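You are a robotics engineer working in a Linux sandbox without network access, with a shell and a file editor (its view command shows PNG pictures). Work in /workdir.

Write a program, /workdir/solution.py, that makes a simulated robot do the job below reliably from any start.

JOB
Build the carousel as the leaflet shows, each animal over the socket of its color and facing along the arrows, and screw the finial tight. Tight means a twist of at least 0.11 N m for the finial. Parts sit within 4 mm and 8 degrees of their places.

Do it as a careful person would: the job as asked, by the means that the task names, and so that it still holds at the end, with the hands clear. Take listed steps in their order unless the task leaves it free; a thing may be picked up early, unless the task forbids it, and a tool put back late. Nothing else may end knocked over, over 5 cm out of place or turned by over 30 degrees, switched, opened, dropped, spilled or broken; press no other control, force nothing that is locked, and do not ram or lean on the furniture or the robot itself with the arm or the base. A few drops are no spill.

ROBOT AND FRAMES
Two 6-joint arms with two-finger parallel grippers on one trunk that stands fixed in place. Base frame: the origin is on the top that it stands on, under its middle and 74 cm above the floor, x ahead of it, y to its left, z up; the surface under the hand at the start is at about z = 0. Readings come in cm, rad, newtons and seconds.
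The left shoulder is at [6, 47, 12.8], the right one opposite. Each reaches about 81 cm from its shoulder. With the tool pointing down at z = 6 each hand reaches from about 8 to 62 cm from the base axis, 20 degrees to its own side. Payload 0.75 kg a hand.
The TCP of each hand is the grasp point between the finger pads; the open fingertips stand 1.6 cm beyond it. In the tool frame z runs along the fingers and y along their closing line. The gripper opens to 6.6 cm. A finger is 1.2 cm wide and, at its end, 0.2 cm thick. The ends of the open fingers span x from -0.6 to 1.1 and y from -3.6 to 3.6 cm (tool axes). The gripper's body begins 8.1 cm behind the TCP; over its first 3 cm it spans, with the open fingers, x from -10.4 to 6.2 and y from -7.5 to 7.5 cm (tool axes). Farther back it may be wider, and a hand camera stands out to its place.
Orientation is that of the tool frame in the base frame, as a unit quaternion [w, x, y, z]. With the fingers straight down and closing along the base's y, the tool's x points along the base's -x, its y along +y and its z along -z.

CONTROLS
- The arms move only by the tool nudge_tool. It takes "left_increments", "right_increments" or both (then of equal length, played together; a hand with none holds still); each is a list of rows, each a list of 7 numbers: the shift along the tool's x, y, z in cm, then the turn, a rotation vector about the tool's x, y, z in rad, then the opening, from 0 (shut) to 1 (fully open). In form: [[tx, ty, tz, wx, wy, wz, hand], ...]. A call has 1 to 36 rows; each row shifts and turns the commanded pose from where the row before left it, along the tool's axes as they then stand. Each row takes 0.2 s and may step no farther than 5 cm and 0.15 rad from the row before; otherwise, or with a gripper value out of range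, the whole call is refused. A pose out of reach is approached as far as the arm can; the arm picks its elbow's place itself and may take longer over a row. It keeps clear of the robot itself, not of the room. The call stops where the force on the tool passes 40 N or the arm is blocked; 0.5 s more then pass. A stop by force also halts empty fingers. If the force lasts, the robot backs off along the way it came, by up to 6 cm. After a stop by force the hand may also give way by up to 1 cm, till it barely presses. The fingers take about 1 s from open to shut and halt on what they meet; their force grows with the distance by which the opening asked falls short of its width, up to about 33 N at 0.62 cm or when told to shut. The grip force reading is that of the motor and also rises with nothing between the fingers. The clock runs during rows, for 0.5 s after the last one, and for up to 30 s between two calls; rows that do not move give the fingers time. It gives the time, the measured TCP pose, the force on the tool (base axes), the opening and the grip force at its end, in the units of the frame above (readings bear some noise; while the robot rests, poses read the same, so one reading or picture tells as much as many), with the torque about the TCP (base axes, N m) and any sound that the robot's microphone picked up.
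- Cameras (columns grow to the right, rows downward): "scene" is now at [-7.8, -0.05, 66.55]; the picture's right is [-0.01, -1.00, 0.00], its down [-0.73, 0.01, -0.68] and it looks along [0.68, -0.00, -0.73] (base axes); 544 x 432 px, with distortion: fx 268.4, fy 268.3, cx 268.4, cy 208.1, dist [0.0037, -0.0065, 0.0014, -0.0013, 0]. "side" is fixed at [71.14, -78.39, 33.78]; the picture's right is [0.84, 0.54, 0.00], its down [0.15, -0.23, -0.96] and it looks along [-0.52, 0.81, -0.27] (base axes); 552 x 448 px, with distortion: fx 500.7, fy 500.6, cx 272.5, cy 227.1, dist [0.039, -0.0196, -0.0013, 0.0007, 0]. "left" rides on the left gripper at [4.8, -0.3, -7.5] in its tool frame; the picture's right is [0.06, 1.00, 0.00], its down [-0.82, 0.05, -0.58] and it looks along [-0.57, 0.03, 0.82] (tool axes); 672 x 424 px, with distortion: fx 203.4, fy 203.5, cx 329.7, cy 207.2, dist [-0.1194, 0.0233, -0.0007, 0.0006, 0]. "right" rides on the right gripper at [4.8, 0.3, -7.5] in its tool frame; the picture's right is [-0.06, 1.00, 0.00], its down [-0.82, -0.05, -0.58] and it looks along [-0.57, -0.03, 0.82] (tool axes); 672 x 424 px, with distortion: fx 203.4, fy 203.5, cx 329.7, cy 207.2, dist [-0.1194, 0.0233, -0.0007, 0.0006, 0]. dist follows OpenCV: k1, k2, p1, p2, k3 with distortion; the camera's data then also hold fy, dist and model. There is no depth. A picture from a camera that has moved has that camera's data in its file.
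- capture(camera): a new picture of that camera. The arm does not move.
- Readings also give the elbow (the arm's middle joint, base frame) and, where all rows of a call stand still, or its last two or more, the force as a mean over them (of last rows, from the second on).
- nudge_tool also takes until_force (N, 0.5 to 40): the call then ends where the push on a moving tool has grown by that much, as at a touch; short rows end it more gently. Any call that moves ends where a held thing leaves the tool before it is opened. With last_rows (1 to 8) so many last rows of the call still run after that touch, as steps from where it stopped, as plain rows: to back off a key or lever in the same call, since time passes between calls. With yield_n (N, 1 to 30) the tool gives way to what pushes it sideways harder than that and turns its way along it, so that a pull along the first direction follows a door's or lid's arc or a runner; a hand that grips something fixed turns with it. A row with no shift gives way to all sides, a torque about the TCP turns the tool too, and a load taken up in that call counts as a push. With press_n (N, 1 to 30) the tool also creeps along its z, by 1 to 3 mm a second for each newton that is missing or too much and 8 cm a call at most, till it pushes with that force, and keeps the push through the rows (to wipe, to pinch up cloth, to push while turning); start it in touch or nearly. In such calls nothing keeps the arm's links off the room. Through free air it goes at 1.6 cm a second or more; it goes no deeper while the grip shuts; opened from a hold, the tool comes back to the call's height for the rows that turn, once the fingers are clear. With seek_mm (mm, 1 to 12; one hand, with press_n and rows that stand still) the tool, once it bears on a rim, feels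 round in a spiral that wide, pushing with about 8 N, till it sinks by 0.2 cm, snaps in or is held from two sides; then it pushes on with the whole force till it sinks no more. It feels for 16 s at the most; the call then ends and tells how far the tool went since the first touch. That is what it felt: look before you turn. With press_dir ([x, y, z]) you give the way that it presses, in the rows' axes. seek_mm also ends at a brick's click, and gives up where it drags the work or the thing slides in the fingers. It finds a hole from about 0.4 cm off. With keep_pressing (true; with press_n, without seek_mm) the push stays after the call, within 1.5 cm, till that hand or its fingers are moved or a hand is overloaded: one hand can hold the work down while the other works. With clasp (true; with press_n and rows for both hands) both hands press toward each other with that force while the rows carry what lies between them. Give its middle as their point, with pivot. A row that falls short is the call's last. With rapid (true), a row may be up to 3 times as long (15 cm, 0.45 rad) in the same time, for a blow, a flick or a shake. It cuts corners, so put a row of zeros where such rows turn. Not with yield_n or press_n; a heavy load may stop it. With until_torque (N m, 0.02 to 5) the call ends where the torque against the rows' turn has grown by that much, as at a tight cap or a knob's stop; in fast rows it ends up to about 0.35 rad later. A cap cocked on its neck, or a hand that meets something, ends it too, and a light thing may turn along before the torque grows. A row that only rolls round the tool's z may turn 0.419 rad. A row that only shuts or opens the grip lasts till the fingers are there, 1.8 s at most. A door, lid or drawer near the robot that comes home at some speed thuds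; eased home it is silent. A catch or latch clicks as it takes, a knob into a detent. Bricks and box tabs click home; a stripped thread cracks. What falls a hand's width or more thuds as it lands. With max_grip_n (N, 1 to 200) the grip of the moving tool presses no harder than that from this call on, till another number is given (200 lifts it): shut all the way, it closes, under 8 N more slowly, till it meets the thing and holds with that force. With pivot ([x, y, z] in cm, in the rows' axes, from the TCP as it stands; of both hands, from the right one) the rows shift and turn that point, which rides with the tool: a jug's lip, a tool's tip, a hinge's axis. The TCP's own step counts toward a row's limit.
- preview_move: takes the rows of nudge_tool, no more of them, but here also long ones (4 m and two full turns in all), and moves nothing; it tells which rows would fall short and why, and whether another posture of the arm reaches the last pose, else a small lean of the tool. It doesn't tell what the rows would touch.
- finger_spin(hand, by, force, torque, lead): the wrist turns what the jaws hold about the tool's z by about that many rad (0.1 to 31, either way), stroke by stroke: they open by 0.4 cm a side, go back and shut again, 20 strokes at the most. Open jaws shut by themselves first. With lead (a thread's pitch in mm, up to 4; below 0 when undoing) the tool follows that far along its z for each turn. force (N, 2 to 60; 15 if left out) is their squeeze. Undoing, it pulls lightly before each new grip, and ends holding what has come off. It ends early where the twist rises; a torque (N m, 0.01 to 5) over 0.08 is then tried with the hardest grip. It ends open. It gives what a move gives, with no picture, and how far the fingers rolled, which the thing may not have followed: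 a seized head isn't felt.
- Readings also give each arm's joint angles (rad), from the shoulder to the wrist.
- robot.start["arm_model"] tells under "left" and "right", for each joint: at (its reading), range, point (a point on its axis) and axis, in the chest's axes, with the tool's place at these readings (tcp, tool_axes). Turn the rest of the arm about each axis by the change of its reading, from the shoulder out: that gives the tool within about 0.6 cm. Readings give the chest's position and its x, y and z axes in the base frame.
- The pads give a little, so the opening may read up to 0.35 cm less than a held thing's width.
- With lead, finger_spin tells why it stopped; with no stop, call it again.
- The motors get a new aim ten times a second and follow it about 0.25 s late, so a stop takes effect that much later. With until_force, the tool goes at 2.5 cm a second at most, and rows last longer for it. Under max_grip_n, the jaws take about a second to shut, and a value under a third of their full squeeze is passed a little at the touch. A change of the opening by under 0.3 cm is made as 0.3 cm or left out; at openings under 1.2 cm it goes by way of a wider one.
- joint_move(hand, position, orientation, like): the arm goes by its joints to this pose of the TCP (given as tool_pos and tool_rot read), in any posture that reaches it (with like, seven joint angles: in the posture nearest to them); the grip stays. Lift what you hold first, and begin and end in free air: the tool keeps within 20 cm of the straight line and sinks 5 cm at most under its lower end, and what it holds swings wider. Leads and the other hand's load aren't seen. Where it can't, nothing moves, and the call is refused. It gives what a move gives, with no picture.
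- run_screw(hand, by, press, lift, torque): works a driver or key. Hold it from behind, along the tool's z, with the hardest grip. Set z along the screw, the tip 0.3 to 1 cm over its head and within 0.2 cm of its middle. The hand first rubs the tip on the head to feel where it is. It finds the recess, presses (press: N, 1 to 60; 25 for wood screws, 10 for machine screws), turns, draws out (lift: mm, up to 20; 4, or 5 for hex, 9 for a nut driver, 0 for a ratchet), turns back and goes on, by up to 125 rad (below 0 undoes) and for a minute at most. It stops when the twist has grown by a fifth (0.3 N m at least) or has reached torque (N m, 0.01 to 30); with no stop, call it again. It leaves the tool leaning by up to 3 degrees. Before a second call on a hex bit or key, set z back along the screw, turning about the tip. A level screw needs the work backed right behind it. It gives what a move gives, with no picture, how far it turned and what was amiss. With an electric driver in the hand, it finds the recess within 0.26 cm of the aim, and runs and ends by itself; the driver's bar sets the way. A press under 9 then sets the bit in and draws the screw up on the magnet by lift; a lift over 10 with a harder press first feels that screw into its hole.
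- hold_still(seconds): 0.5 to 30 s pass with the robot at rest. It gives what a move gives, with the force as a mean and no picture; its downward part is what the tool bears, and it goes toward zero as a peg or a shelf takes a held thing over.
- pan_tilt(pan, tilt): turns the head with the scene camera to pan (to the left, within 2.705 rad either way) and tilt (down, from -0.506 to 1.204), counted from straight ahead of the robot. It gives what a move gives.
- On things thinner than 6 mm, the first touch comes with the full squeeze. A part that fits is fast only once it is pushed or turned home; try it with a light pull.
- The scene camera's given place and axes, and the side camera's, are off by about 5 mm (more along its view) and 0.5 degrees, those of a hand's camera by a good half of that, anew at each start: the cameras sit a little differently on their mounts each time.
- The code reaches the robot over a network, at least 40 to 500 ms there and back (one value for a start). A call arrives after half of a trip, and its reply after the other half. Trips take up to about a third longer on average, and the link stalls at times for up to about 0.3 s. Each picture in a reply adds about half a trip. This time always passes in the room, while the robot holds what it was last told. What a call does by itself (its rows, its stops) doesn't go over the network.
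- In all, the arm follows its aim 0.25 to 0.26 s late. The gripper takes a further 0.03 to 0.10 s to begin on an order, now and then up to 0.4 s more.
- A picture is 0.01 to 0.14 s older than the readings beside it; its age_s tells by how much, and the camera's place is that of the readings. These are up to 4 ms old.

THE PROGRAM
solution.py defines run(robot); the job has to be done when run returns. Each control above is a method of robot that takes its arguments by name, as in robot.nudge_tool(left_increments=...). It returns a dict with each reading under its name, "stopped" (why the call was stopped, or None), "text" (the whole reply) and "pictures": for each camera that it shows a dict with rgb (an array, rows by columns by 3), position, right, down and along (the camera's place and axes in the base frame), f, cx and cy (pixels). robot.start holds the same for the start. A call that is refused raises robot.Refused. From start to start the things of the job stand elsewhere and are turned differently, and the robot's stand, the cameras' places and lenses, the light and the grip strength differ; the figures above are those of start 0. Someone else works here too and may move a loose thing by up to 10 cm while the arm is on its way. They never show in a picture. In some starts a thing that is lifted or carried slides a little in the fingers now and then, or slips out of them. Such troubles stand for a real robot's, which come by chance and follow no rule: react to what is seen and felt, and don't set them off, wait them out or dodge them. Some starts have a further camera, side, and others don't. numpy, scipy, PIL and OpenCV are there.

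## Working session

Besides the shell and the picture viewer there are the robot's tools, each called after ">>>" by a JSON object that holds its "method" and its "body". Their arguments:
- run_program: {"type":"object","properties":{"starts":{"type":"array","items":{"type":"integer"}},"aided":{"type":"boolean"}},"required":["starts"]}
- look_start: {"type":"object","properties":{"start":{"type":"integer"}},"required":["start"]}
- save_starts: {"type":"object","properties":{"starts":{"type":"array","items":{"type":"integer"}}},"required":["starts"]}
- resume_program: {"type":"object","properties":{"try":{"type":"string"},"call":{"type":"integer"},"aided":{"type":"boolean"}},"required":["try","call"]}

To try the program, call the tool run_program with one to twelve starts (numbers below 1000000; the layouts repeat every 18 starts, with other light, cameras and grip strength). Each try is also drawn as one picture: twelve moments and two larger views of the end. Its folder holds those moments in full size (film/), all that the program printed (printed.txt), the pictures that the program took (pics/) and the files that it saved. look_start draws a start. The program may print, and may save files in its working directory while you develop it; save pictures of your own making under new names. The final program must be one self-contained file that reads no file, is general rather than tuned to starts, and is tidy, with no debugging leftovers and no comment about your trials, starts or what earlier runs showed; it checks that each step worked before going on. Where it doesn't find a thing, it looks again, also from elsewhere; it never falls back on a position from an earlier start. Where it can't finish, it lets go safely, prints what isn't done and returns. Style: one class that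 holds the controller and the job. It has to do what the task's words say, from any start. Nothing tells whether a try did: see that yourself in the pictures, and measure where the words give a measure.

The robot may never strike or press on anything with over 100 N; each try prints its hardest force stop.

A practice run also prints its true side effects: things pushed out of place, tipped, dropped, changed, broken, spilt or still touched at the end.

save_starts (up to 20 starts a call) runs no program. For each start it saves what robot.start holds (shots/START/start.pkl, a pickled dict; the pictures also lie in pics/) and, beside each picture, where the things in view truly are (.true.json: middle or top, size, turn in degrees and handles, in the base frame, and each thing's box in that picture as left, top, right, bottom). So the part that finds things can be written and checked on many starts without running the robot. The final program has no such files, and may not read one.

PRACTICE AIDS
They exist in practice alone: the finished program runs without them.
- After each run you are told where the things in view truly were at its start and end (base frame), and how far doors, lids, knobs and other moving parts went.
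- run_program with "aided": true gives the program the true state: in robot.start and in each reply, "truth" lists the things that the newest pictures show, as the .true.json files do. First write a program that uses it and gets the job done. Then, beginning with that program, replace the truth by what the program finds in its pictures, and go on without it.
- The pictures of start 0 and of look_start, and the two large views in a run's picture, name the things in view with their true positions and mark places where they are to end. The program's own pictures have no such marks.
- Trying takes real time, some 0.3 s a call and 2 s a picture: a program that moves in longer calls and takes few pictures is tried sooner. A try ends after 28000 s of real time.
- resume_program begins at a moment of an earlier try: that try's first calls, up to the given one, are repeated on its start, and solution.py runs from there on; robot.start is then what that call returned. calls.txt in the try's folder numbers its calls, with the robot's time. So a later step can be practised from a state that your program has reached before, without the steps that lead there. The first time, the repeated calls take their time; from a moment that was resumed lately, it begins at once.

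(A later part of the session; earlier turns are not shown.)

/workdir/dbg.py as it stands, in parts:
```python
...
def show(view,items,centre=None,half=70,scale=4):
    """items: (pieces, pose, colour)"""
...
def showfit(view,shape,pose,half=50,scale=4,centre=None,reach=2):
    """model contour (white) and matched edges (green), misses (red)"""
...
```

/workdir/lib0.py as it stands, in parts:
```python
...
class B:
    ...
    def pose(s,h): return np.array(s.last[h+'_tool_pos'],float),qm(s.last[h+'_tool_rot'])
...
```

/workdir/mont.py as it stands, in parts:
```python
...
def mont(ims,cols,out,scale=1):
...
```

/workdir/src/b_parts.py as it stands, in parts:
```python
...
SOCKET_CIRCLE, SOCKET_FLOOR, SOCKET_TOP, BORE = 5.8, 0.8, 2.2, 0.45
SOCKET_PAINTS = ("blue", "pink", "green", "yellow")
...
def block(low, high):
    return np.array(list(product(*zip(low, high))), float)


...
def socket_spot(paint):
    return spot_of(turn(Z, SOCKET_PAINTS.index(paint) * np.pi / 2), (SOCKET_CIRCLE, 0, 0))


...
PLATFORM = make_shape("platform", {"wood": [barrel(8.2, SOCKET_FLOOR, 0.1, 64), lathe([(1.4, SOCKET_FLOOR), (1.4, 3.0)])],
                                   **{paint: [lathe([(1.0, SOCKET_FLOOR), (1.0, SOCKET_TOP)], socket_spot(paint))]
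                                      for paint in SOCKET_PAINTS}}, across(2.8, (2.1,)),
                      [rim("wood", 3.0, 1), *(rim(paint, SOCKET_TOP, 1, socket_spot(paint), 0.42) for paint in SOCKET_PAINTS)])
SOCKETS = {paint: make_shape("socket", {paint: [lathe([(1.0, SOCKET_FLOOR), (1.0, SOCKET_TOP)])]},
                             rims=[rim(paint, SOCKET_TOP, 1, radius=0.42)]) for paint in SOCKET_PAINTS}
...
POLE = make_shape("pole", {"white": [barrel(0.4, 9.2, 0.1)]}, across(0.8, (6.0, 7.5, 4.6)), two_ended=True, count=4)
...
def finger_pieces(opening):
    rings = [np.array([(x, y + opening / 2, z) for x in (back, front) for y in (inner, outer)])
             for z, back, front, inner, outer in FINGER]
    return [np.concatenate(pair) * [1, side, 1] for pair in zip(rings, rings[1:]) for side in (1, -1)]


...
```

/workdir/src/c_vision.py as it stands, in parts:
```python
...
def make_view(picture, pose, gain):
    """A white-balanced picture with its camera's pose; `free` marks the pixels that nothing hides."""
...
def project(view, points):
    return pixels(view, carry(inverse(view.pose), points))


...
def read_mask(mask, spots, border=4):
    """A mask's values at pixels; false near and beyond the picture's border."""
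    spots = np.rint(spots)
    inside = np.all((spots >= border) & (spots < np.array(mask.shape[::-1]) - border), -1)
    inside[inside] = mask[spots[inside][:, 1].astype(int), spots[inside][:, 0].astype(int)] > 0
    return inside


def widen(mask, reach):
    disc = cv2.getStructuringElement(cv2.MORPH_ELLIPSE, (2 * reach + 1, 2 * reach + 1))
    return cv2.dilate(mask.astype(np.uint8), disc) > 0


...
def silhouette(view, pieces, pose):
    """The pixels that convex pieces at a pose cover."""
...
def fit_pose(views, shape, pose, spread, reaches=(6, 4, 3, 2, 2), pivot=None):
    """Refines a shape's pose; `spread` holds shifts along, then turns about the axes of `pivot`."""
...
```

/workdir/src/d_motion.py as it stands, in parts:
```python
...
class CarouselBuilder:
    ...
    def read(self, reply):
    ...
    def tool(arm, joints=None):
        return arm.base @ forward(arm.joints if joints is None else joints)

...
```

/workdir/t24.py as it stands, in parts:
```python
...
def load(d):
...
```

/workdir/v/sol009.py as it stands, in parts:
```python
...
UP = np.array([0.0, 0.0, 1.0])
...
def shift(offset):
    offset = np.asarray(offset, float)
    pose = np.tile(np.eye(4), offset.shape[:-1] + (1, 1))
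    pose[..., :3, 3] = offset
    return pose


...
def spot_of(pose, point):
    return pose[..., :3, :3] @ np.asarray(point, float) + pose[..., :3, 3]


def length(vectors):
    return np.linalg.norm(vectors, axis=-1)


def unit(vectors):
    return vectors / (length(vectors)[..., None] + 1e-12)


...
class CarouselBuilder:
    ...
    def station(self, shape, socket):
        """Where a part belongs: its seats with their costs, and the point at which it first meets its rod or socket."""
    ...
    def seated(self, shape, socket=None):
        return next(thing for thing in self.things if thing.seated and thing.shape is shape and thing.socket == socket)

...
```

```bash
cd /workdir && sed -n 1,135p runs/012_start9/printed.txt | cut -c1-230 | awk '!/feel/ || $10<0.55 || /[0-9][0-9]\.[0-9]/'
```

```text
-- washer None call 42 t 86.4
 plan left cost 3.5 w 3.2 at [-8.5 12.5 2.0] lean 0 
  mouth [-0.6 1.2] sh 0.75
  enter False [1.0 -0.2 0.2]8N [0.6 0.5 0.5]6N
  mouth [-0.6 1.3] sh 0.64
  enter True [-0.1 -0.6 -8.5]1N [-0.0 -1.0 -11.3]1N
  release 83 [0.04 -0.00 5.37] F [0 -2 3]
  verify 86 [1.7 0.4 -1.7 0.0 -0.0 0.2] sh 0.69 cov [1.00 0.66]
-- platform None call 86 t 148.6
 examine 91 platform -> platform [9.0 22.1 1.2] lean 0
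 plan left cost 2.7 w 2.8 at [9.0 22.1 1.2] lean 0 
  mouth [-0.0 -0.3] sh 0.67
  enter True [0.2 -0.5 -4.4]3N [0.3 -0.6 -6.1]2N [0.4 0.6 -4.7]2N [0.1 0.3 -9.4]-1N
  release 114 [0.07 0.03 3.96] F [2 -1 2]
  yaw 180.0 -> -179.7 
  verify 117 [-0.6 0.2 0.8 -0.1 0.6 -0.6] sh 0.66 cov [0.63 0.90]
-- teal drum None call 117 t 211.0
  yaw -179.7 -> 180.0 head
 examine 123 teal drum -> teal drum [17.4 -6.8 1.4] lean 0
 plan right cost 2.8 w 3.0 at [17.4 -6.8 1.4] lean 0 
SETBACK the teal drum is no longer where it was
-- teal drum None call 126 t 235.7
  yaw 180.0 -> -179.9 head
 examine 133 teal drum -> None [17.4 -6.8 1.4] lean 0
 examine 137 teal drum -> teal drum [15.9 -0.5 1.3] lean 0
 examine 142 yellow drum -> yellow drum [14.6 6.0 1.2] lean 0
 plan left cost 2.4 w 3.0 at [15.9 -0.5 1.3] lean 0 
  mouth [-0.8 -0.8] sh 0.63
  enter True [0.0 -0.6 -6.9]4N [0.3 -0.7 -7.4]2N
  release 159 [-0.06 -0.14 6.84] F [-0 -2 4]
  verify 162 [1.6 -1.4 -1.1 0.1 -1.6 -1.2] sh 0.54 cov [1.00 0.67]
-- yellow drum None call 162 t 307.2
  yaw -179.9 -> 180.0 head
 plan left cost 1.7 w 3.0 at [14.6 6.0 1.2] lean 0 
  mouth [0.6 -1.3] sh 0.67
  enter True [-0.9 -0.3 -5.9]5N [-1.2 -0.2 -10.4]-0N
  release 186 [-0.07 -0.28 10.66] F [-2 2 4]
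  verify 189 [1.0 -2.1 0.9 0.3 -0.0 -1.4] sh 0.59 cov [0.67 0.91]
-- pole blue call 189 t 352.5
  yaw 180.0 -> -179.4 head
 examine 194 rabbit -> rabbit [-7.8 32.5 1.1] lean 0
 plan left cost 0.9 w 0.8 at [-5.5 36.5 1.2] lean 0 
  mouth [-1.3 -2.8] sh 0.94
  enter True [0.2 1.6 -7.6]2N [-0.6 3.0 -12.8]1N
  release 213 [-5.96 -0.64 4.69] F [1 -10 -2]
  yaw -178.9 -> -176.7 
  verify 216 [0.6 -3.2 -0.8 -0.0 -0.9 0.2] sh 0.73 cov [1.00 0.80]
-- pole pink call 216 t 393.4
  yaw -176.7 -> -178.0 head
 plan left cost 1.1 w 0.8 at [0.5 36.5 1.2] lean 0 
  feel 226 [-0.2 0.1 -0.0 0.0 0.7 0.0] sh 0.37 w 0.68
  feel 229 [-3.4 -0.0 -0.6 0.0 -19.0 0.1] sh 0.47 w 0.68
  yaw -178.0 -> -177.0 
  mouth [-1.2 -2.5] sh 0.93
  feel 232 [-0.1 0.1 -0.0 0.0 0.0 0.0] sh 0.23 w 0.68
  enter True [-0.9 -0.3 -5.9]-0N [-0.4 0.1 -10.3]1N
  release 242 [0.22 -6.08 4.63] F [1 -3 2]
  verify 245 [-1.2 -1.2 -0.8 -1.6 0.1 -0.0] sh 0.51 cov [1.00 0.84]
-- pole green call 245 t 437.6
 plan left cost 1.0 w 0.8 at [6.5 36.5 1.2] lean 0 
  mouth [-0.5 -1.5] sh 0.86
  enter True [-0.8 -0.3 -5.7]2N [-0.9 0.1 -8.5]2N
  release 264 [5.72 0.12 4.66] F [8 -9 -2]
  verify 267 [3.0 0.2 0.2 0.5 -0.5 0.0] sh 0.71 cov [1.00 0.78]
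-- pole yellow call 267 t 468.5
 plan left cost 0.9 w 0.8 at [12.5 36.5 1.2] lean 0 
  mouth [-1.4 -2.7] sh 0.84
  enter True [0.9 -1.0 -1.7]8N [-0.6 1.2 -6.1]2N [-0.4 1.9 -10.4]2N
  release 294 [-0.38 5.49 4.80] F [2 -8 -2]
  yaw -177.1 -> -176.2 
  verify 297 [2.1 -3.0 -1.9 0.1 -1.4 0.8] sh 0.75 cov [1.00 0.68]
-- short bead yellow call 297 t 512.9
 examine 303 short bead -> short bead [-14.3 -9.4 0.0] lean 0
 examine 307 long bead -> long bead [-11.8 -5.2 1.2] lean 0
 plan left cost 2.4 w 1.9 at [-14.3 -9.4 0.0] lean 0 
  mouth [-0.5 -3.0] sh 0.84
  enter True [-1.3 0.6 -7.7]-0N [-1.5 1.3 -12.0]-2N
  release 336 [-0.46 5.75 5.88] F [1 -4 4]
  verify 339 [0.4 -3.3 -0.6 0.0 0.1 -0.3] sh 0.68 cov [0.31 0.74]
-- short bead pink call 339 t 580.3
  yaw -177.2 -> -175.3 head
 examine 346 short bead -> short bead [11.4 -33.5 1.4] lean 0
 examine 350 canopy -> canopy [9.0 -22.1 1.3] lean 0
 examine 354 long bead -> long bead [12.2 -40.4 1.2] lean 0
 examine 358 crown ring -> crown ring [17.0 -39.9 1.2] lean 0
 plan right cost 2.1 w 1.9 at [11.4 -33.5 1.4] lean 0 
  yaw -175.3 -> -177.0 
  mouth [0.0 0.0] sh 0.00
  feel 369 [-0.2 -0.0 0.1 -0.0 8.2 -0.0] sh 0.49 w 1.78
  enter True [1.7 -0.0 -7.4]1N [1.7 0.1 -11.7]-0N
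  release 375 [0.24 -5.74 8.00] F [1 1 2]
  verify 378 [-1.7 -0.0 0.2 -0.0 0.0 0.2] sh 0.27 cov [0.13 0.05]
-- long bead green call 378 t 635.7
  yaw -176.9 -> -174.6 head
 examine 383 whale -> whale [-14.4 2.3 0.1] lean 0
 plan left cost 1.4 w 1.9 at [-11.8 -5.2 1.2] lean 0 
  yaw -174.6 -> -177.1 
  mouth [-0.9 -1.9] sh 0.94
  enter True [-0.9 0.6 -4.5]3N [-0.9 0.3 -8.9]0N
  release 411 [5.79 0.16 6.25] F [1 -2 3]
  verify 414 [0.0 0.0 0.0 0.0 0.0 0.0] sh 0.00 cov [0.00 0.00]
-- long bead blue call 414 t 700.7
  yaw -177.1 -> -174.7 head
 plan right cost 1.3 w 1.9 at [12.2 -40.4 1.2] lean 0 
```

```bash
cd /workdir && (python3 t24.py 012_start4 > o1.txt 2>&1 & (python3 t24.py 012_start9 > o2.txt 2>&1; python3 t24.py 012_start0 > o3.txt 2>&1); wait); python3 - <<'E'
import re
for f,lo,hi in (('o1.txt',420,450),('o2.txt',216,380),('o3.txt',42,70)):
    s=open(f).read(); print([(int(a),b) for a,b in re.findall(r"\((\d+), '(\w+)'\)",s) if lo<=int(a)<=hi] or s[-500:])
E
cat > t25.py <<'E'
# montage: python3 t25.py [cols=4] [half=100] RUN:call,call RUN:call...
from t24 import *; from dbg import *; from solution import *
opt=dict(a.split('=') for a in sys.argv[1:] if '=' in a); ims=[]; half=int(opt.get('half',100)); size=int(opt.get('size',400))
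for a in sys.argv[1:]:
    if '=' in a: continue
    run,cs=a.split(':'); V=load(run); calls=sorted(V)
    for c in map(int,cs.split(',')):
        v=V[c]; items=[]
        if v.by!='head':
            a=v.arm; nxt=V[calls[min(calls.index(c)+1,len(calls)-1)]].b; na=next(x for x in nxt.arms if x.name==a.name)
            if a.load: items=[(a.load.shape.pieces,v.tool@na.hold,(0,255,0))]
        if opt.get('all'): items+=[(t.shape.pieces,t.pose,(0,255,255)) for t in v.b.things if t.sure and (v.by=='head' or t is not v.arm.load)]
        centre=(336,int(opt.get('y',190))) if v.by!='head' else project(v,[(0,0,8)])[0]
        im=show(v,items,centre,half,size/2/half); cv2.putText(im,str(c),(5,20),0,.7,(0,255,255),2); ims.append(im)
mont(ims,int(opt.get('cols',4)),'v/a.png')
E
```

```text
[(422, 'pick'), (433, 'feel'), (436, 'feel'), (438, 'feel'), (449, 'verify'), (450, 'head')]
[(216, 'verify'), (217, 'head'), (220, 'pick'), (226, 'feel'), (229, 'feel'), (232, 'feel'), (245, 'verify'), (246, 'head'), (249, 'pick'), (256, 'feel'), (258, 'feel'), (260, 'feel'), (267, 'verify'), (268, 'head'), (270, 'pick'), (275, 'feel'), (278, 'feel'), (280, 'feel'), (297, 'verify'), (298, 'head'), (301, 'examine'), (303, 'examine'), (305, 'examine'), (307, 'examine'), (310, 'pick'), (323, 'feel'), (326, 'feel'), (328, 'feel'), (339, 'verify'), (340, 'head'), (344, 'examine'), (346, 'examine'), (348, 'examine'), (350, 'examine'), (352, 'examine'), (354, 'examine'), (356, 'examine'), (358, 'examine'), (360, 'pick'), (365, 'feel'), (367, 'feel'), (369, 'feel'), (378, 'verify'), (379, 'head')]
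[(43, 'head'), (45, 'pick'), (50, 'feel'), (52, 'feel'), (54, 'feel'), (67, 'feel'), (69, 'feel')]
```

```bash
cd /workdir && python3 t25.py 012_start4:433,436,438,449 012_start9:226,229,232,245,267,339,367,378 012_start0:45,50,52,54 && echo ok
```

```text
ok
```

View /workdir/v/a.png

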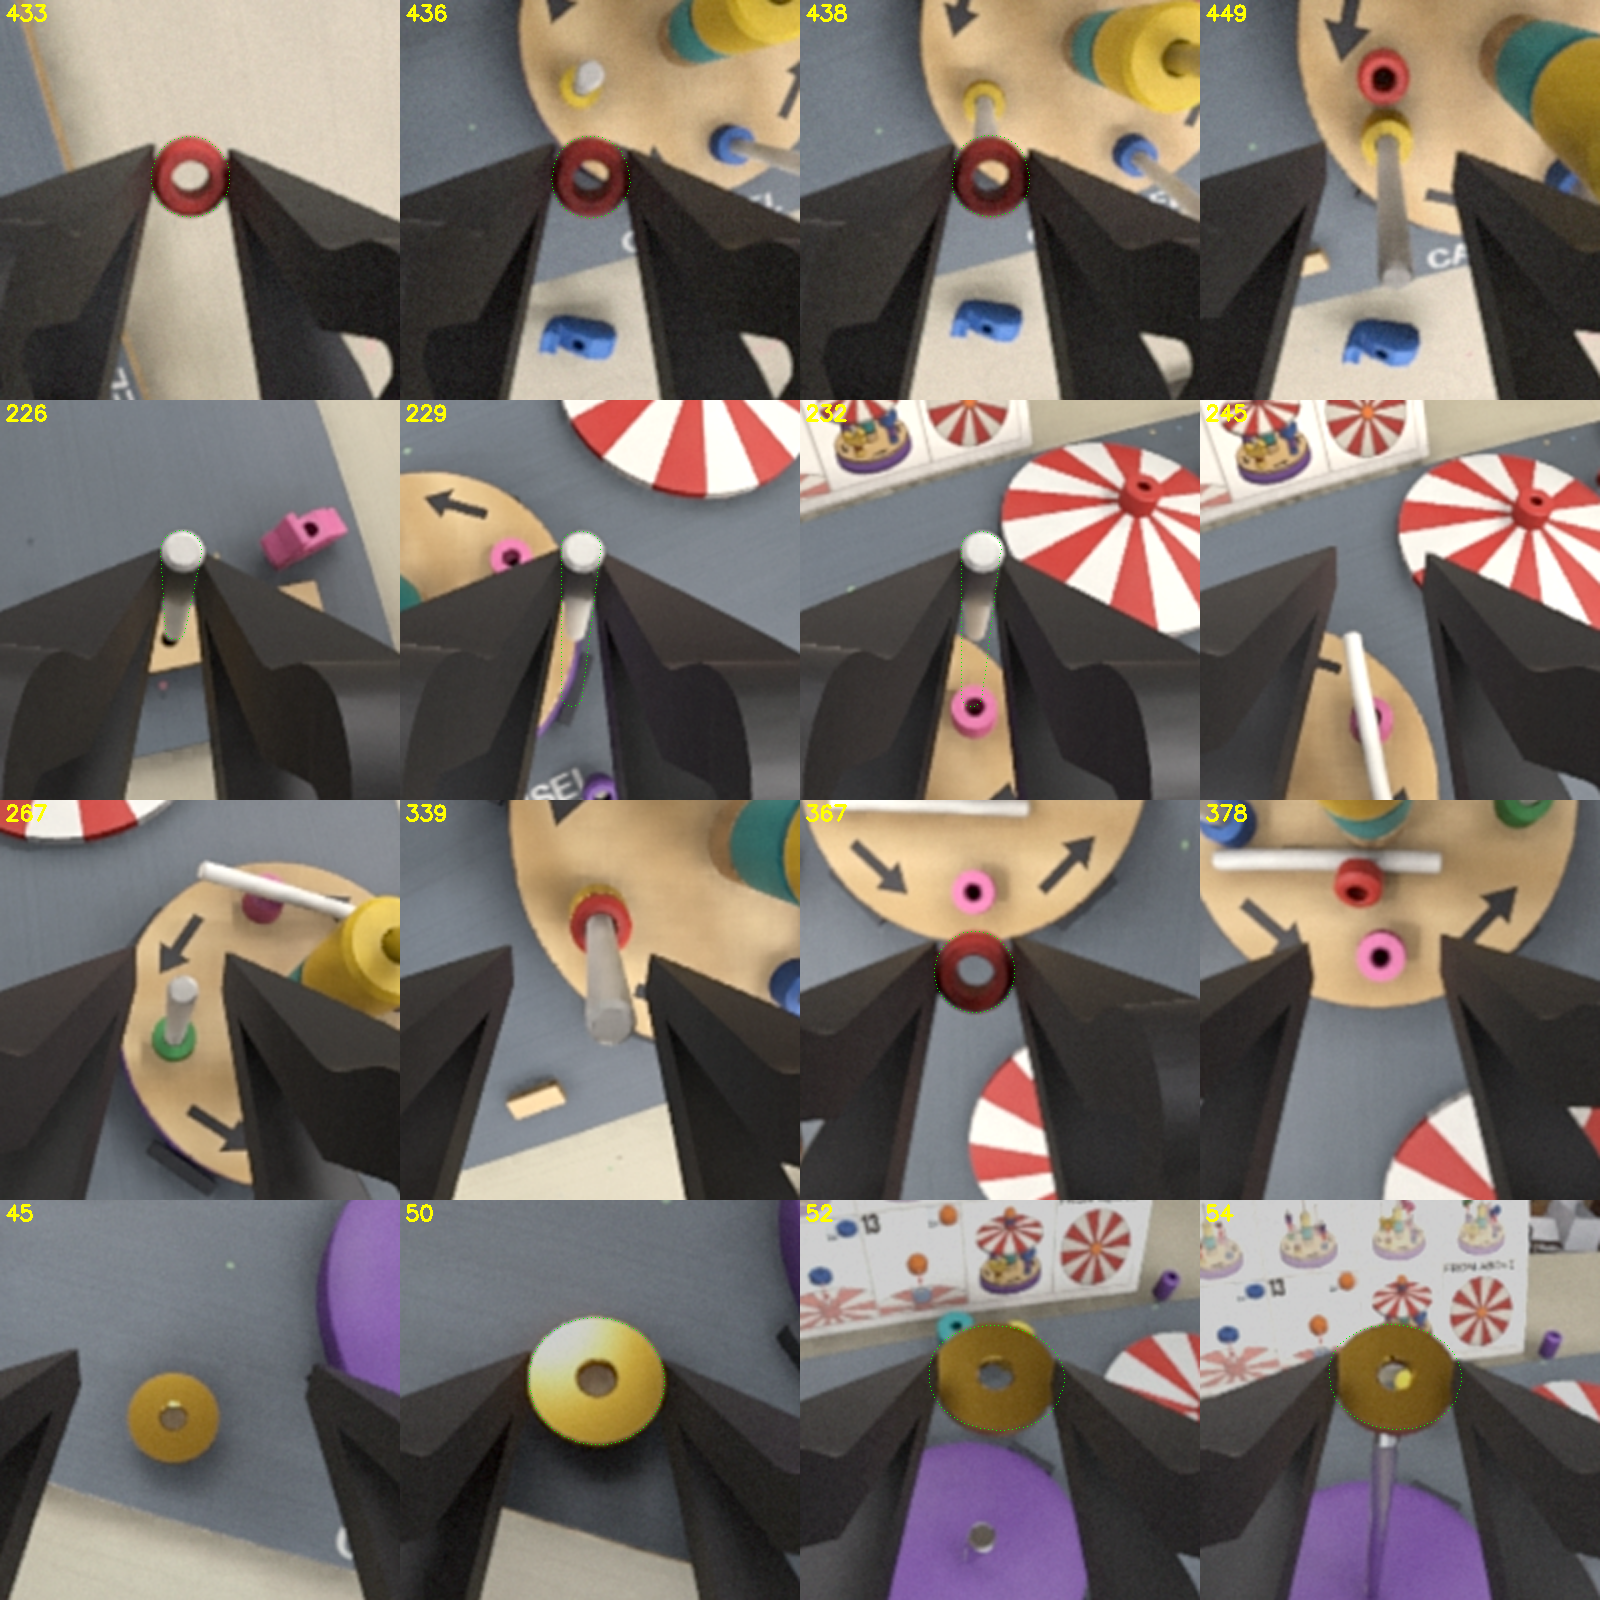

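```bash
cd /workdir && cat > t27.py <<'E'
# log listing: python3 t27.py RUN a b
import pickle,sys,numpy as np
from scipy.spatial.transform import Rotation as R
np.set_printoptions(precision=2,suppress=True,linewidth=200)
st,log=pickle.load(open('runs/%s/log.pkl'%sys.argv[1],'rb')); base=int(sys.argv[4]) if len(sys.argv)>4 else 0
for i,(n,k,x) in enumerate(log,1+base):
    if not int(sys.argv[2])<=i<=int(sys.argv[3]): continue
    if isinstance(x,str): print(i,n,x); continue
    if n=='capture': print(i,'capture',k); continue
    h='left' if 'left_increments' in k or k.get('hand')=='left' else 'right'
    print(i,n[:6],h[0],len(k.get(h+'_increments',[])),'t%.0f'%x['clock'],np.array(x[h+'_tool_pos']),'F',np.array(x[h+'_force']).round(0),'T',np.array(x[h+'_torque']),'w %.2f g %.0f'%(x[h+'_width'],x[h+'_finger_force']),x['stopped'] or '',x.get('sound',''), x['text'][:150] if 'out of' in x['text'] or 'short' in x['text'] else '')
E
python3 t27.py 012_start4 436 449; python3 t27.py 012_start0 45 68; python3 t27.py 012_start9 566 572; python3 - <<'E'
import pickle
st,log=pickle.load(open('/workdir/runs/012_start9/log.pkl','rb')); print(log[571][2]['text'][:900]); print(log[571][2].keys())
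E
```

```text
436 capture {'camera': 'left'}
437 nudge_ l 3 t730 [32.91 10.76 17.19] F [-6.  8. -4.] T [-0.1  -0.17 -0.01] w 1.77 g 20   
438 capture {'camera': 'left'}
439 nudge_ l 2 t731 [33.36 10.52 16.76] F [-6.  8. -3.] T [-0.13 -0.19  0.02] w 1.77 g 20   
440 nudge_ l 3 t732 [33.41 10.4  16.74] F [-4.  4. -2.] T [-0.09 -0.23  0.  ] w 1.77 g 20   
441 nudge_ l 3 t734 [33.4  10.43 16.74] F [ 2. -2.  0.] T [-0.19 -0.12  0.03] w 1.77 g 20   
442 nudge_ l 3 t735 [33.21 10.63 16.73] F [-2.  1. -0.] T [-0.19 -0.12  0.04] w 1.77 g 20   
443 nudge_ l 2 t736 [33.33 10.51 16.74] F [-1.  2. -0.] T [ 0.2   0.09 -0.02] w 1.77 g 20   
444 nudge_ l 6 t738 [33.49 10.32 15.56] F [-5.  7.  2.] T [-0.16 -0.14  0.02] w 1.71 g 20   
445 nudge_ l 2 t739 [33.5 10.3 15.4] F [-5.  6.  4.] T [-0.09 -0.08  0.  ] w 1.71 g 20   
446 nudge_ l 9 t741 [33.89 10.35  9.  ] F [ 2. -4.  9.] T [0.17 0.25 0.  ] w 0.12 g 20   
447 nudge_ l 2 t743 [34.03 10.88  8.26] F [1. 0. 4.] T [-0.12  0.15  0.03] w 3.15 g 0   
448 nudge_ l 5 t744 [33.95 10.2  12.89] F [ 1. -1. -4.] T [-0.1  -0.23  0.02] w 3.21 g 0   
449 capture {'camera': 'left'}
45 capture {'camera': 'left'}
46 nudge_ l 2 t101 [25.5  18.18  4.53] F [-0. -3.  4.] T [ 0.18 -0.03  0.18] w 4.50 g 0   
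47 nudge_ l 2 t102 [25.45 18.24  2.58] F [ 0. -2.  3.] T [ 0.16 -0.06  0.18] w 4.50 g 0   
48 nudge_ l 2 t104 [25.41 18.21  2.49] F [-2. -2.  6.] T [ 0.25 -0.01  0.27] w 3.17 g 34   
49 nudge_ l 4 t105 [24.95 18.35  6.09] F [  5.  -4. -25.] T [-0.29  0.15 -0.45] w 3.15 g 32   
50 capture {'camera': 'left'}
51 nudge_ l 13 t109 [36.49  5.6  23.05] F [ 0. -2.  3.] T [0.12 0.11 0.13] w 2.85 g 33   
52 capture {'camera': 'left'}
53 nudge_ l 6 t111 [33.89  6.66 20.98] F [ 0. -1.  3.] T [-0.06  0.16 -0.17] w 2.85 g 33   
54 capture {'camera': 'left'}
55 nudge_ l 1 t113 [33.88  6.56 20.9 ] F [-4.  8.  2.] T [ 0.09 -0.13  0.19] w 2.85 g 33   
56 nudge_ l 1 t114 [33.89  6.51 20.9 ] F [ 0. -2.  7.] T [ 0.04 -0.08  0.26] w 2.85 g 33   
57 nudge_ l 1 t115 [33.87  6.51 20.82] F [ 0. -1.  8.] T [ 0.11 -0.25  0.2 ] w 2.85 g 33   
58 nudge_ l 1 t116 [33.81  6.52 20.75] F [ 3. -5. 10.] T [ 0.1  -0.24  0.25] w 2.85 g 33   
59 nudge_ l 1 t116 [33.79  6.53 20.75] F [ 4. -6. 10.] T [ 0.12 -0.31  0.15] w 2.85 g 33   
60 nudge_ l 4 t118 [33.75  6.66 20.75] F [ 2. -4. 11.] T [ 0.05 -0.35  0.2 ] w 2.85 g 33   
61 nudge_ l 4 t120 [33.75  6.66 20.74] F [-1.  4. 19.] T [-0.05 -0.09  0.02] w 2.85 g 33   
62 nudge_ l 4 t121 [33.75  6.65 20.75] F [ 1. -4. 12.] T [ 0.09 -0.41  0.19] w 2.85 g 33   
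63 nudge_ l 5 t123 [33.76  6.63 20.74] F [-2.  4. 20.] T [ 0.02 -0.05  0.01] w 2.85 g 34   
64 nudge_ l 4 t124 [33.76  6.63 20.73] F [ 3. -2. 11.] T [ 0.   -0.28 -0.15] w 2.85 g 33   
65 nudge_ l 3 t126 [33.58  6.81 20.74] F [ 1.  1. -2.] T [-0.1   0.01 -0.25] w 2.85 g 32   
66 nudge_ l 2 t127 [36.33  5.84 20.41] F [-3.  7. -0.] T [0.06 0.03 0.25] w 2.85 g 33   
67 capture {'camera': 'left'}
68 nudge_ l 4 t129 [33.73  6.59 21.89] F [ 3. -8. -1.] T [-0.06  0.19 -0.2 ] w 2.85 g 33   
566 capture {'camera': 'scene'}
567 nudge_ r 36 t927 [ 23.02 -42.94  24.28] F [ 5. -2.  1.] T [-0.13 -0.03 -0.05] w 4.18 g 0   
568 nudge_ r 5 t929 [ 22.8  -42.74   8.35] F [ 1. -0.  3.] T [0.01 0.07 0.11] w 4.18 g 0   
569 capture {'camera': 'right'}
570 nudge_ r 2 t930 [ 22.51 -42.54   5.22] F [ 1. -2.  3.] T [0.05 0.12 0.13] w 2.86 g 0   
571 nudge_ r 1 t931 [ 22.58 -42.85   5.19] F [-4.  2.  0.] T [-0.1  -0.12 -0.13] w 2.86 g 0   
572 nudge_ r 3 t932 [ 22.71 -42.93   4.65] F [-0. -0.  3.] T [0.04 0.12 0.15] w 2.86 g 0   clock: 931.6
left_tool_pos: [27.98, 47.32, 25.63]
left_tool_rot: [0.237, -0.016, 0.971, -0.002]
left_force: [0.2, 0.2, 0.0]
left_torque: [0.03, 0.0, 0
clock: 931.6
left_tool_pos: [27.98, 47.32, 25.63]
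left_tool_rot: [0.237, -0.016, 0.971, -0.002]
left_force: [0.2, 0.2, 0.0]
left_torque: [0.03, 0.0, 0.0]
left_width: 2.86
left_finger_force: 0.1
left_joint angles: [-0.019, -0.777, 0.0, 2.18, 0.003, 1.26, 0.012]
left_elbow: [-10.81, 46.69, 38.4]
right_tool_pos: [22.71, -42.93, 4.65]
right_tool_rot: [-0.3, 0.564, 0.732, 0.239]
right_force: [-0.1, -0.2, 3.0]
right_torque: [0.04, 0.12, 0.15]
right_width: 2.86
right_finger_force: 0.0
right_joint angles: [-0.449, -0.044, 0.0, 2.557, 0.613, 1.258, 0.478]
right_elbow: [10.2, -48.99, 43.01]
right hand out of reach, approached as far as the arm can: row 2 (row 2: the arm would meet the robot's body; short by 0.7 cm and 0.0 rad)
right joints allow a turn about the tool's z of: [2.443, -3.491]
chest position: [0.02, 0.03, 12.81]
chest axes: [[1.0, 0.0, 0.0], [0.0, 1.0, 0.0], [0.0, 0.0, 1.0]]
head pan
dict_keys(['stopped', 'text', 'clock', 'left_tool_pos', 'left_tool_rot', 'left_force', 'left_torque', 'left_width', 'left_finger_force', 'left_joint angles', 'left_elbow', 'right_tool_pos', 'right_tool_rot', 'right_force', 'right_torque', 'right_width', 'right_finger_force', 'right_joint angles', 'right_elbow', 'right hand out of reach, approached as far as the arm can', "right joints allow a turn about the tool's z of", 'chest position', 'chest axes', 'head pan, tilt', 'truth', 'pictures'])
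```

```bash
cd /workdir && cat > t28.py <<'E'
from t24 import *; from dbg import *; from solution import *
ims=[]
for run in ('012_start4','012_start9'):
    V=load(run); calls=sorted(V)
    for i,c in enumerate(calls):
        v=V[c]
        if v.by=='feel' and v.arm.load.shape is POLE:
            a=v.arm; na=next(x for x in V[calls[i+1]].b.arms if x.name==a.name); pose=v.tool@na.hold
            k=sum(t.seated and t.shape is POLE for t in v.b.things); paint=SOCKET_PAINTS[k]; st=v.b.station(POLE,paint)
            tip=pose[:3,3]
            if length(tip-st.mouth)>12: continue
            w=make_view(v.picture,v.pose,a.gain); w.free=v.free&~widen(silhouette(v,POLE.pieces,pose),2)
            sp=shift(st.mouth-SOCKET_TOP*UP)
            p,s=fit_pose([w],SOCKETS[paint],sp,[.3,.3,1e-3,1e-4,1e-4,1e-4],(7,5,3,2,2))
            pp,s2=fit_pose([w],PLATFORM,v.b.seated(PLATFORM).pose,[.3,.3,.3,.01,.01,.05],(7,5,3,2,2))
            ray=unit(st.mouth-v.pose[:3,3])
            print(run[-1],c,paint,'tip-mouth',(tip-st.mouth).round(2),'sock',((p-sp)[:2,3]*10).round(1),round(s,2),'plat->',((spot_of(pp,socket_spot(paint)+SOCKET_TOP*UP)-st.mouth)*10).round(1),round(s2,2),'ray',ray.round(2))
            if length((tip-st.mouth)[:2])<1 and len(ims)<12:
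                im=showfit(v,POLE,pose,40,5,project(v,[spot_of(pose,(0,0,3.5))])[0]); cv2.putText(im,str(c),(5,20),0,.7,(0,255,255),2); ims.append(im)
mont(ims,4,'v/a.png')
E
python3 t28.py
```

```text
4 194 blue tip-mouth [-2.9   4.65  0.83] sock [-0.8 -2.5] 0.82 plat-> [-1.  -2.2  0.5] 0.69 ray [ 0.06 -0.52 -0.85]
4 197 blue tip-mouth [ 0.15 -0.37  1.43] sock [-0.8 -3. ] 0.17 plat-> [-1.2 -2.2  0.9] 0.76 ray [-0.08 -0.15 -0.99]
4 214 blue tip-mouth [-2.12  4.37  1.5 ] sock [-0.9 -2.7] 0.78 plat-> [-0.9 -2.6  0.4] 0.68 ray [ 0.05 -0.4  -0.91]
4 216 blue tip-mouth [-0.17 -0.16  1.02] sock [ 0.2 -1.7] 0.16 plat-> [-0.8 -1.8  0.8] 0.76 ray [-0.06 -0.16 -0.98]
4 250 blue tip-mouth [-2.07  4.46  1.46] sock [-0.7 -3.5] 0.82 plat-> [-0.8 -3.3  0.6] 0.68 ray [ 0.06 -0.41 -0.91]
4 253 blue tip-mouth [-0.08 -0.34  1.56] sock [-0.2 -2.1] 0.32 plat-> [-0.9 -2.1  0.7] 0.76 ray [-0.06 -0.17 -0.98]
4 277 pink tip-mouth [-3.39 -3.15  0.88] sock [-0.1 -2.1] 0.83 plat-> [ 0.  -2.1 -0.4] 0.72 ray [ 0.38  0.18 -0.91]
4 281 pink tip-mouth [-0.12 -0.16  1.17] sock [-0.7 -0.8] 0.07 plat-> [-0.5 -2.1  0.2] 0.54 ray [ 0.19 -0.   -0.98]
4 294 pink tip-mouth [-3.69 -3.27  1.27] sock [ 0.1 -1. ] 0.84 plat-> [ 0.2 -1.1 -0.3] 0.73 ray [ 0.37  0.17 -0.91]
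4 299 pink tip-mouth [-0.14 -0.43  1.44] sock [-0.3 -0.3] 0.08 plat-> [-1.3 -1.4  0.5] 0.57 ray [ 0.2   0.01 -0.98]
4 325 green tip-mouth [-3.5   3.32  1.66] sock [-0.9 -1.9] 0.86 plat-> [-0.9 -1.7  0.6] 0.55 ray [ 0.19 -0.34 -0.92]
4 327 green tip-mouth [-0.1  -0.08  1.44] sock [ 0.1 -0.7] 0.16 plat-> [-1.3 -1.6  0.8] 0.47 ray [-0.01 -0.14 -0.99]
4 344 green tip-mouth [-3.02  2.77  1.51] sock [-1.4 -1.6] 0.85 plat-> [-1.2 -1.6  0.3] 0.52 ray [ 0.17 -0.32 -0.93]
4 346 green tip-mouth [-0.31 -0.05  1.22] sock [-0.3 -0.2] 0.16 plat-> [-1.6 -1.2  0.5] 0.48 ray [ 0.   -0.14 -0.99]
4 379 green tip-mouth [-3.11  3.15  1.51] sock [-1.8 -1.8] 0.84 plat-> [-1.6 -1.7  0.4] 0.57 ray [ 0.17 -0.32 -0.93]
4 382 green tip-mouth [-0.16 -0.17  1.36] sock [ 1.2 -1.7] 0.09 plat-> [-1.  -2.5 -0.1] 0.5 ray [-0.   -0.15 -0.99]
4 404 yellow tip-mouth [-3.33 -2.93  2.33] sock [-1.7 -2.3] 0.93 plat-> [-1.9 -2.3  0.7] 0.6 ray [ 0.33  0.09 -0.94]
4 406 yellow tip-mouth [-0.11 -0.14  1.17] sock [-1.9 -0.7] 0.08 plat-> [-1.8 -1.8  1. ] 0.45 ray [ 0.16 -0.05 -0.99]
9 205 blue tip-mouth [-4.11 -1.    1.51] sock [-1.2 -3.2] 0.94 plat-> [-1.1 -3.3 -0.2] 0.68 ray [ 0.39 -0.04 -0.92]
9 207 blue tip-mouth [-0.17 -0.27  1.17] sock [-0.5 -0.4] 0.14 plat-> [-1.5 -2.9 -0. ] 0.63 ray [ 0.15 -0.09 -0.98]
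9 229 pink tip-mouth [-7.13 -0.04  1.75] sock [-0.2 -2.4] 0.93 plat-> [-0.5 -2.5  0.6] 0.66 ray [ 0.38 -0.01 -0.92]
9 232 pink tip-mouth [-0.1  -0.09  1.2 ] sock [-1.4 -2.2] 0.96 plat-> [-1.2 -2.4 -0.5] 0.85 ray [ 0.28 -0.13 -0.95]
9 258 green tip-mouth [-0.25 -4.3   1.57] sock [-0.4 -2.1] 0.85 plat-> [-0.3 -2.3  1.4] 0.56 ray [-0.02  0.11 -0.99]
9 260 green tip-mouth [0.04 0.02 1.1 ] sock [-0.1 -0.7] 0.17 plat-> [-0.4 -0.7  1. ] 0.36 ray [-0.05 -0.16 -0.99]
9 278 yellow tip-mouth [ 5.18 -1.22  1.82] sock [-1.1 -2.6] 0.84 plat-> [-1.  -2.6  0.9] 0.8 ray [-0.13  0.02 -0.99]
9 280 yellow tip-mouth [-0.08  0.01  1.34] sock [-1.  -0.5] 0.3 plat-> [-1.9 -2.2  1. ] 0.45 ray [ 0.16 -0.04 -0.99]
```

View /workdir/v/a.png

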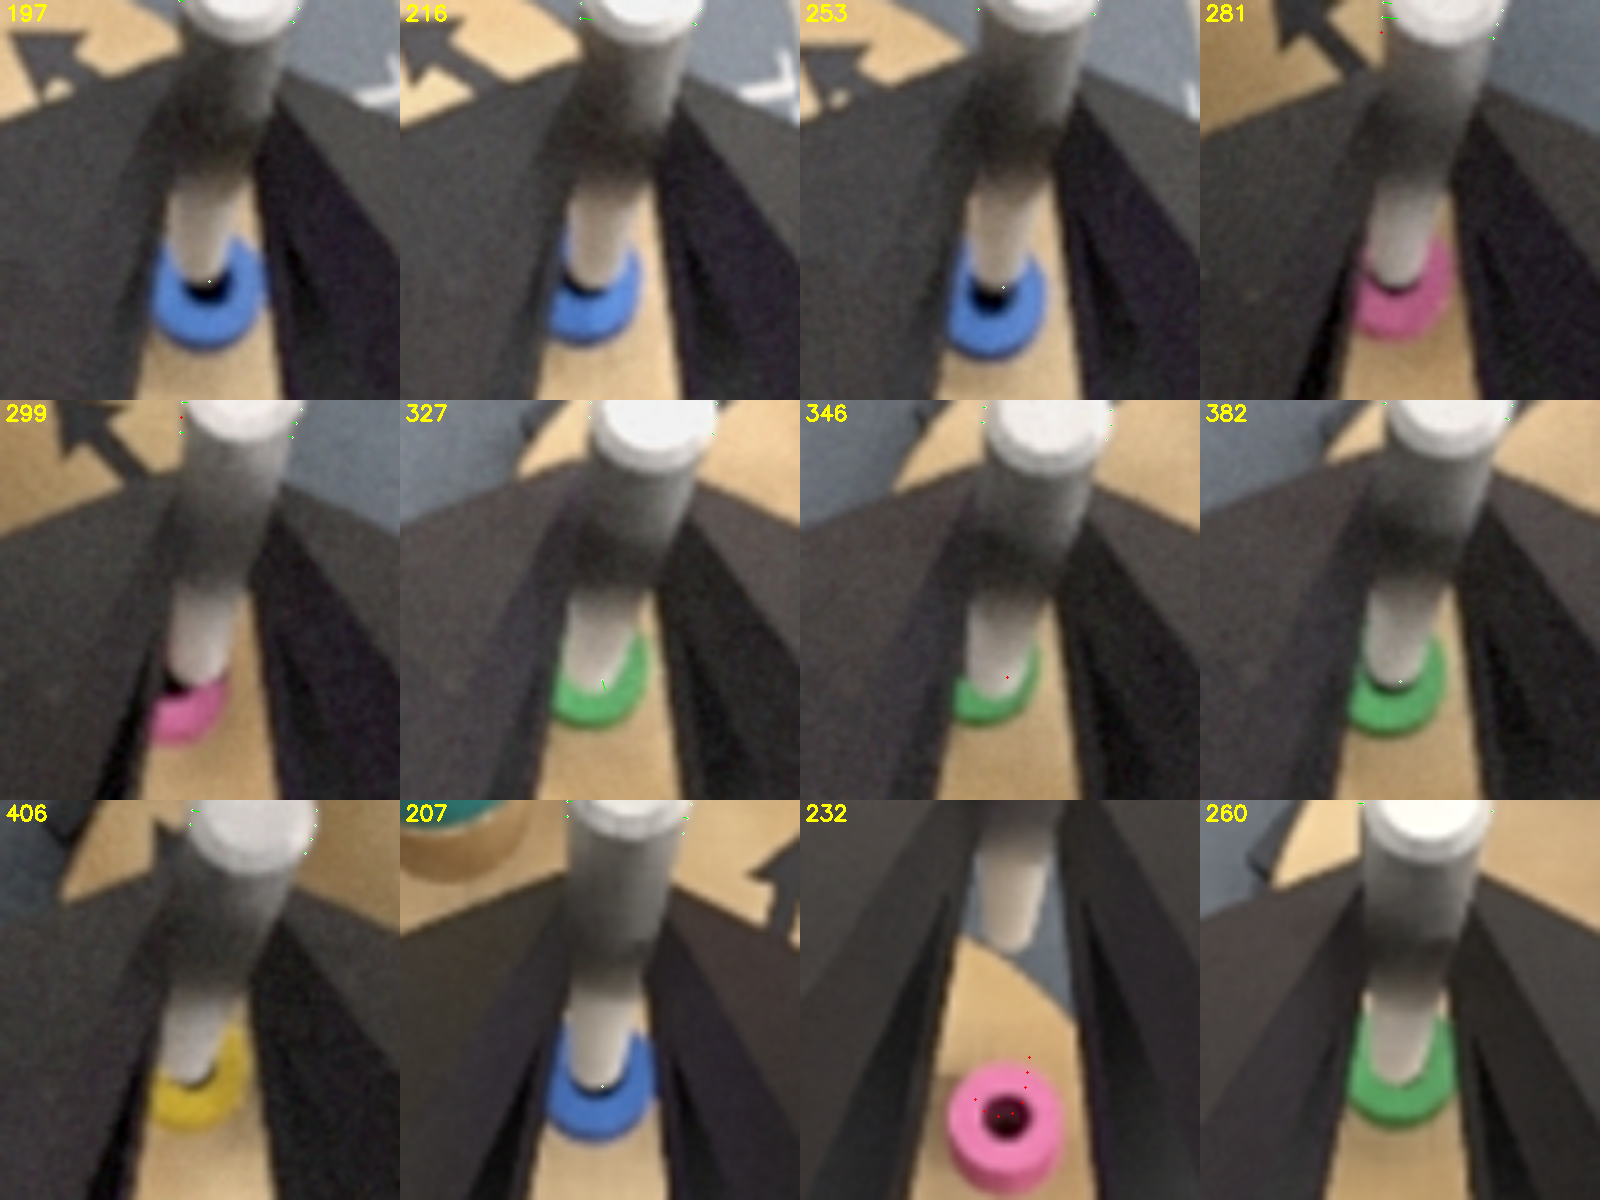

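```bash
cd /workdir && cat > t26.py <<'E'
from t24 import *; from dbg import *; from solution import *
V=load('012_start4'); ims=[]; vs=[]
for c,v in V.items():
    if c>80 and v.by!='head':
        u=project(v,[(-8.5,12.5,1.6)])[0]; d=length(v.pose[:3,3]-(-8.5,12.5,1.6))
        if read_mask(v.free,u[None],20)[0] and d<24 and length(u-v.middle)<220: vs.append((d,c))
vs=sorted(vs)[:8]; print(vs)
for d,c in vs:
    v=V[c]; u=project(v,[(-8.5,12.5,1.6)])[0]
    ims.append(show(v,[([block((-9.0,11.0,1.2),(-8.0,14.0,2.0))],np.eye(4),(0,255,0)),([block((-9.3,11.7,1.2),(-7.7,13.3,2.0))],np.eye(4),(0,0,255))],u,33,6)); cv2.putText(ims[-1],str(c),(5,20),0,.7,(0,255,255),2)
for c in (197,327,438,942):
    v=V[c]; im=show(v,[(finger_pieces(v.arm.width),v.tool,(0,255,0))],(336,215),66,3); ims.append(im)
mont(ims,4,'v/a.png')
E
python3 t26.py
```

```text
[(np.float64(16.947560976672527), 942), (np.float64(17.066826504684308), 932), (np.float64(19.939594399893874), 678), (np.float64(20.052382862477977), 667), (np.float64(20.172714088554834), 194), (np.float64(22.35609008290368), 107)]
```

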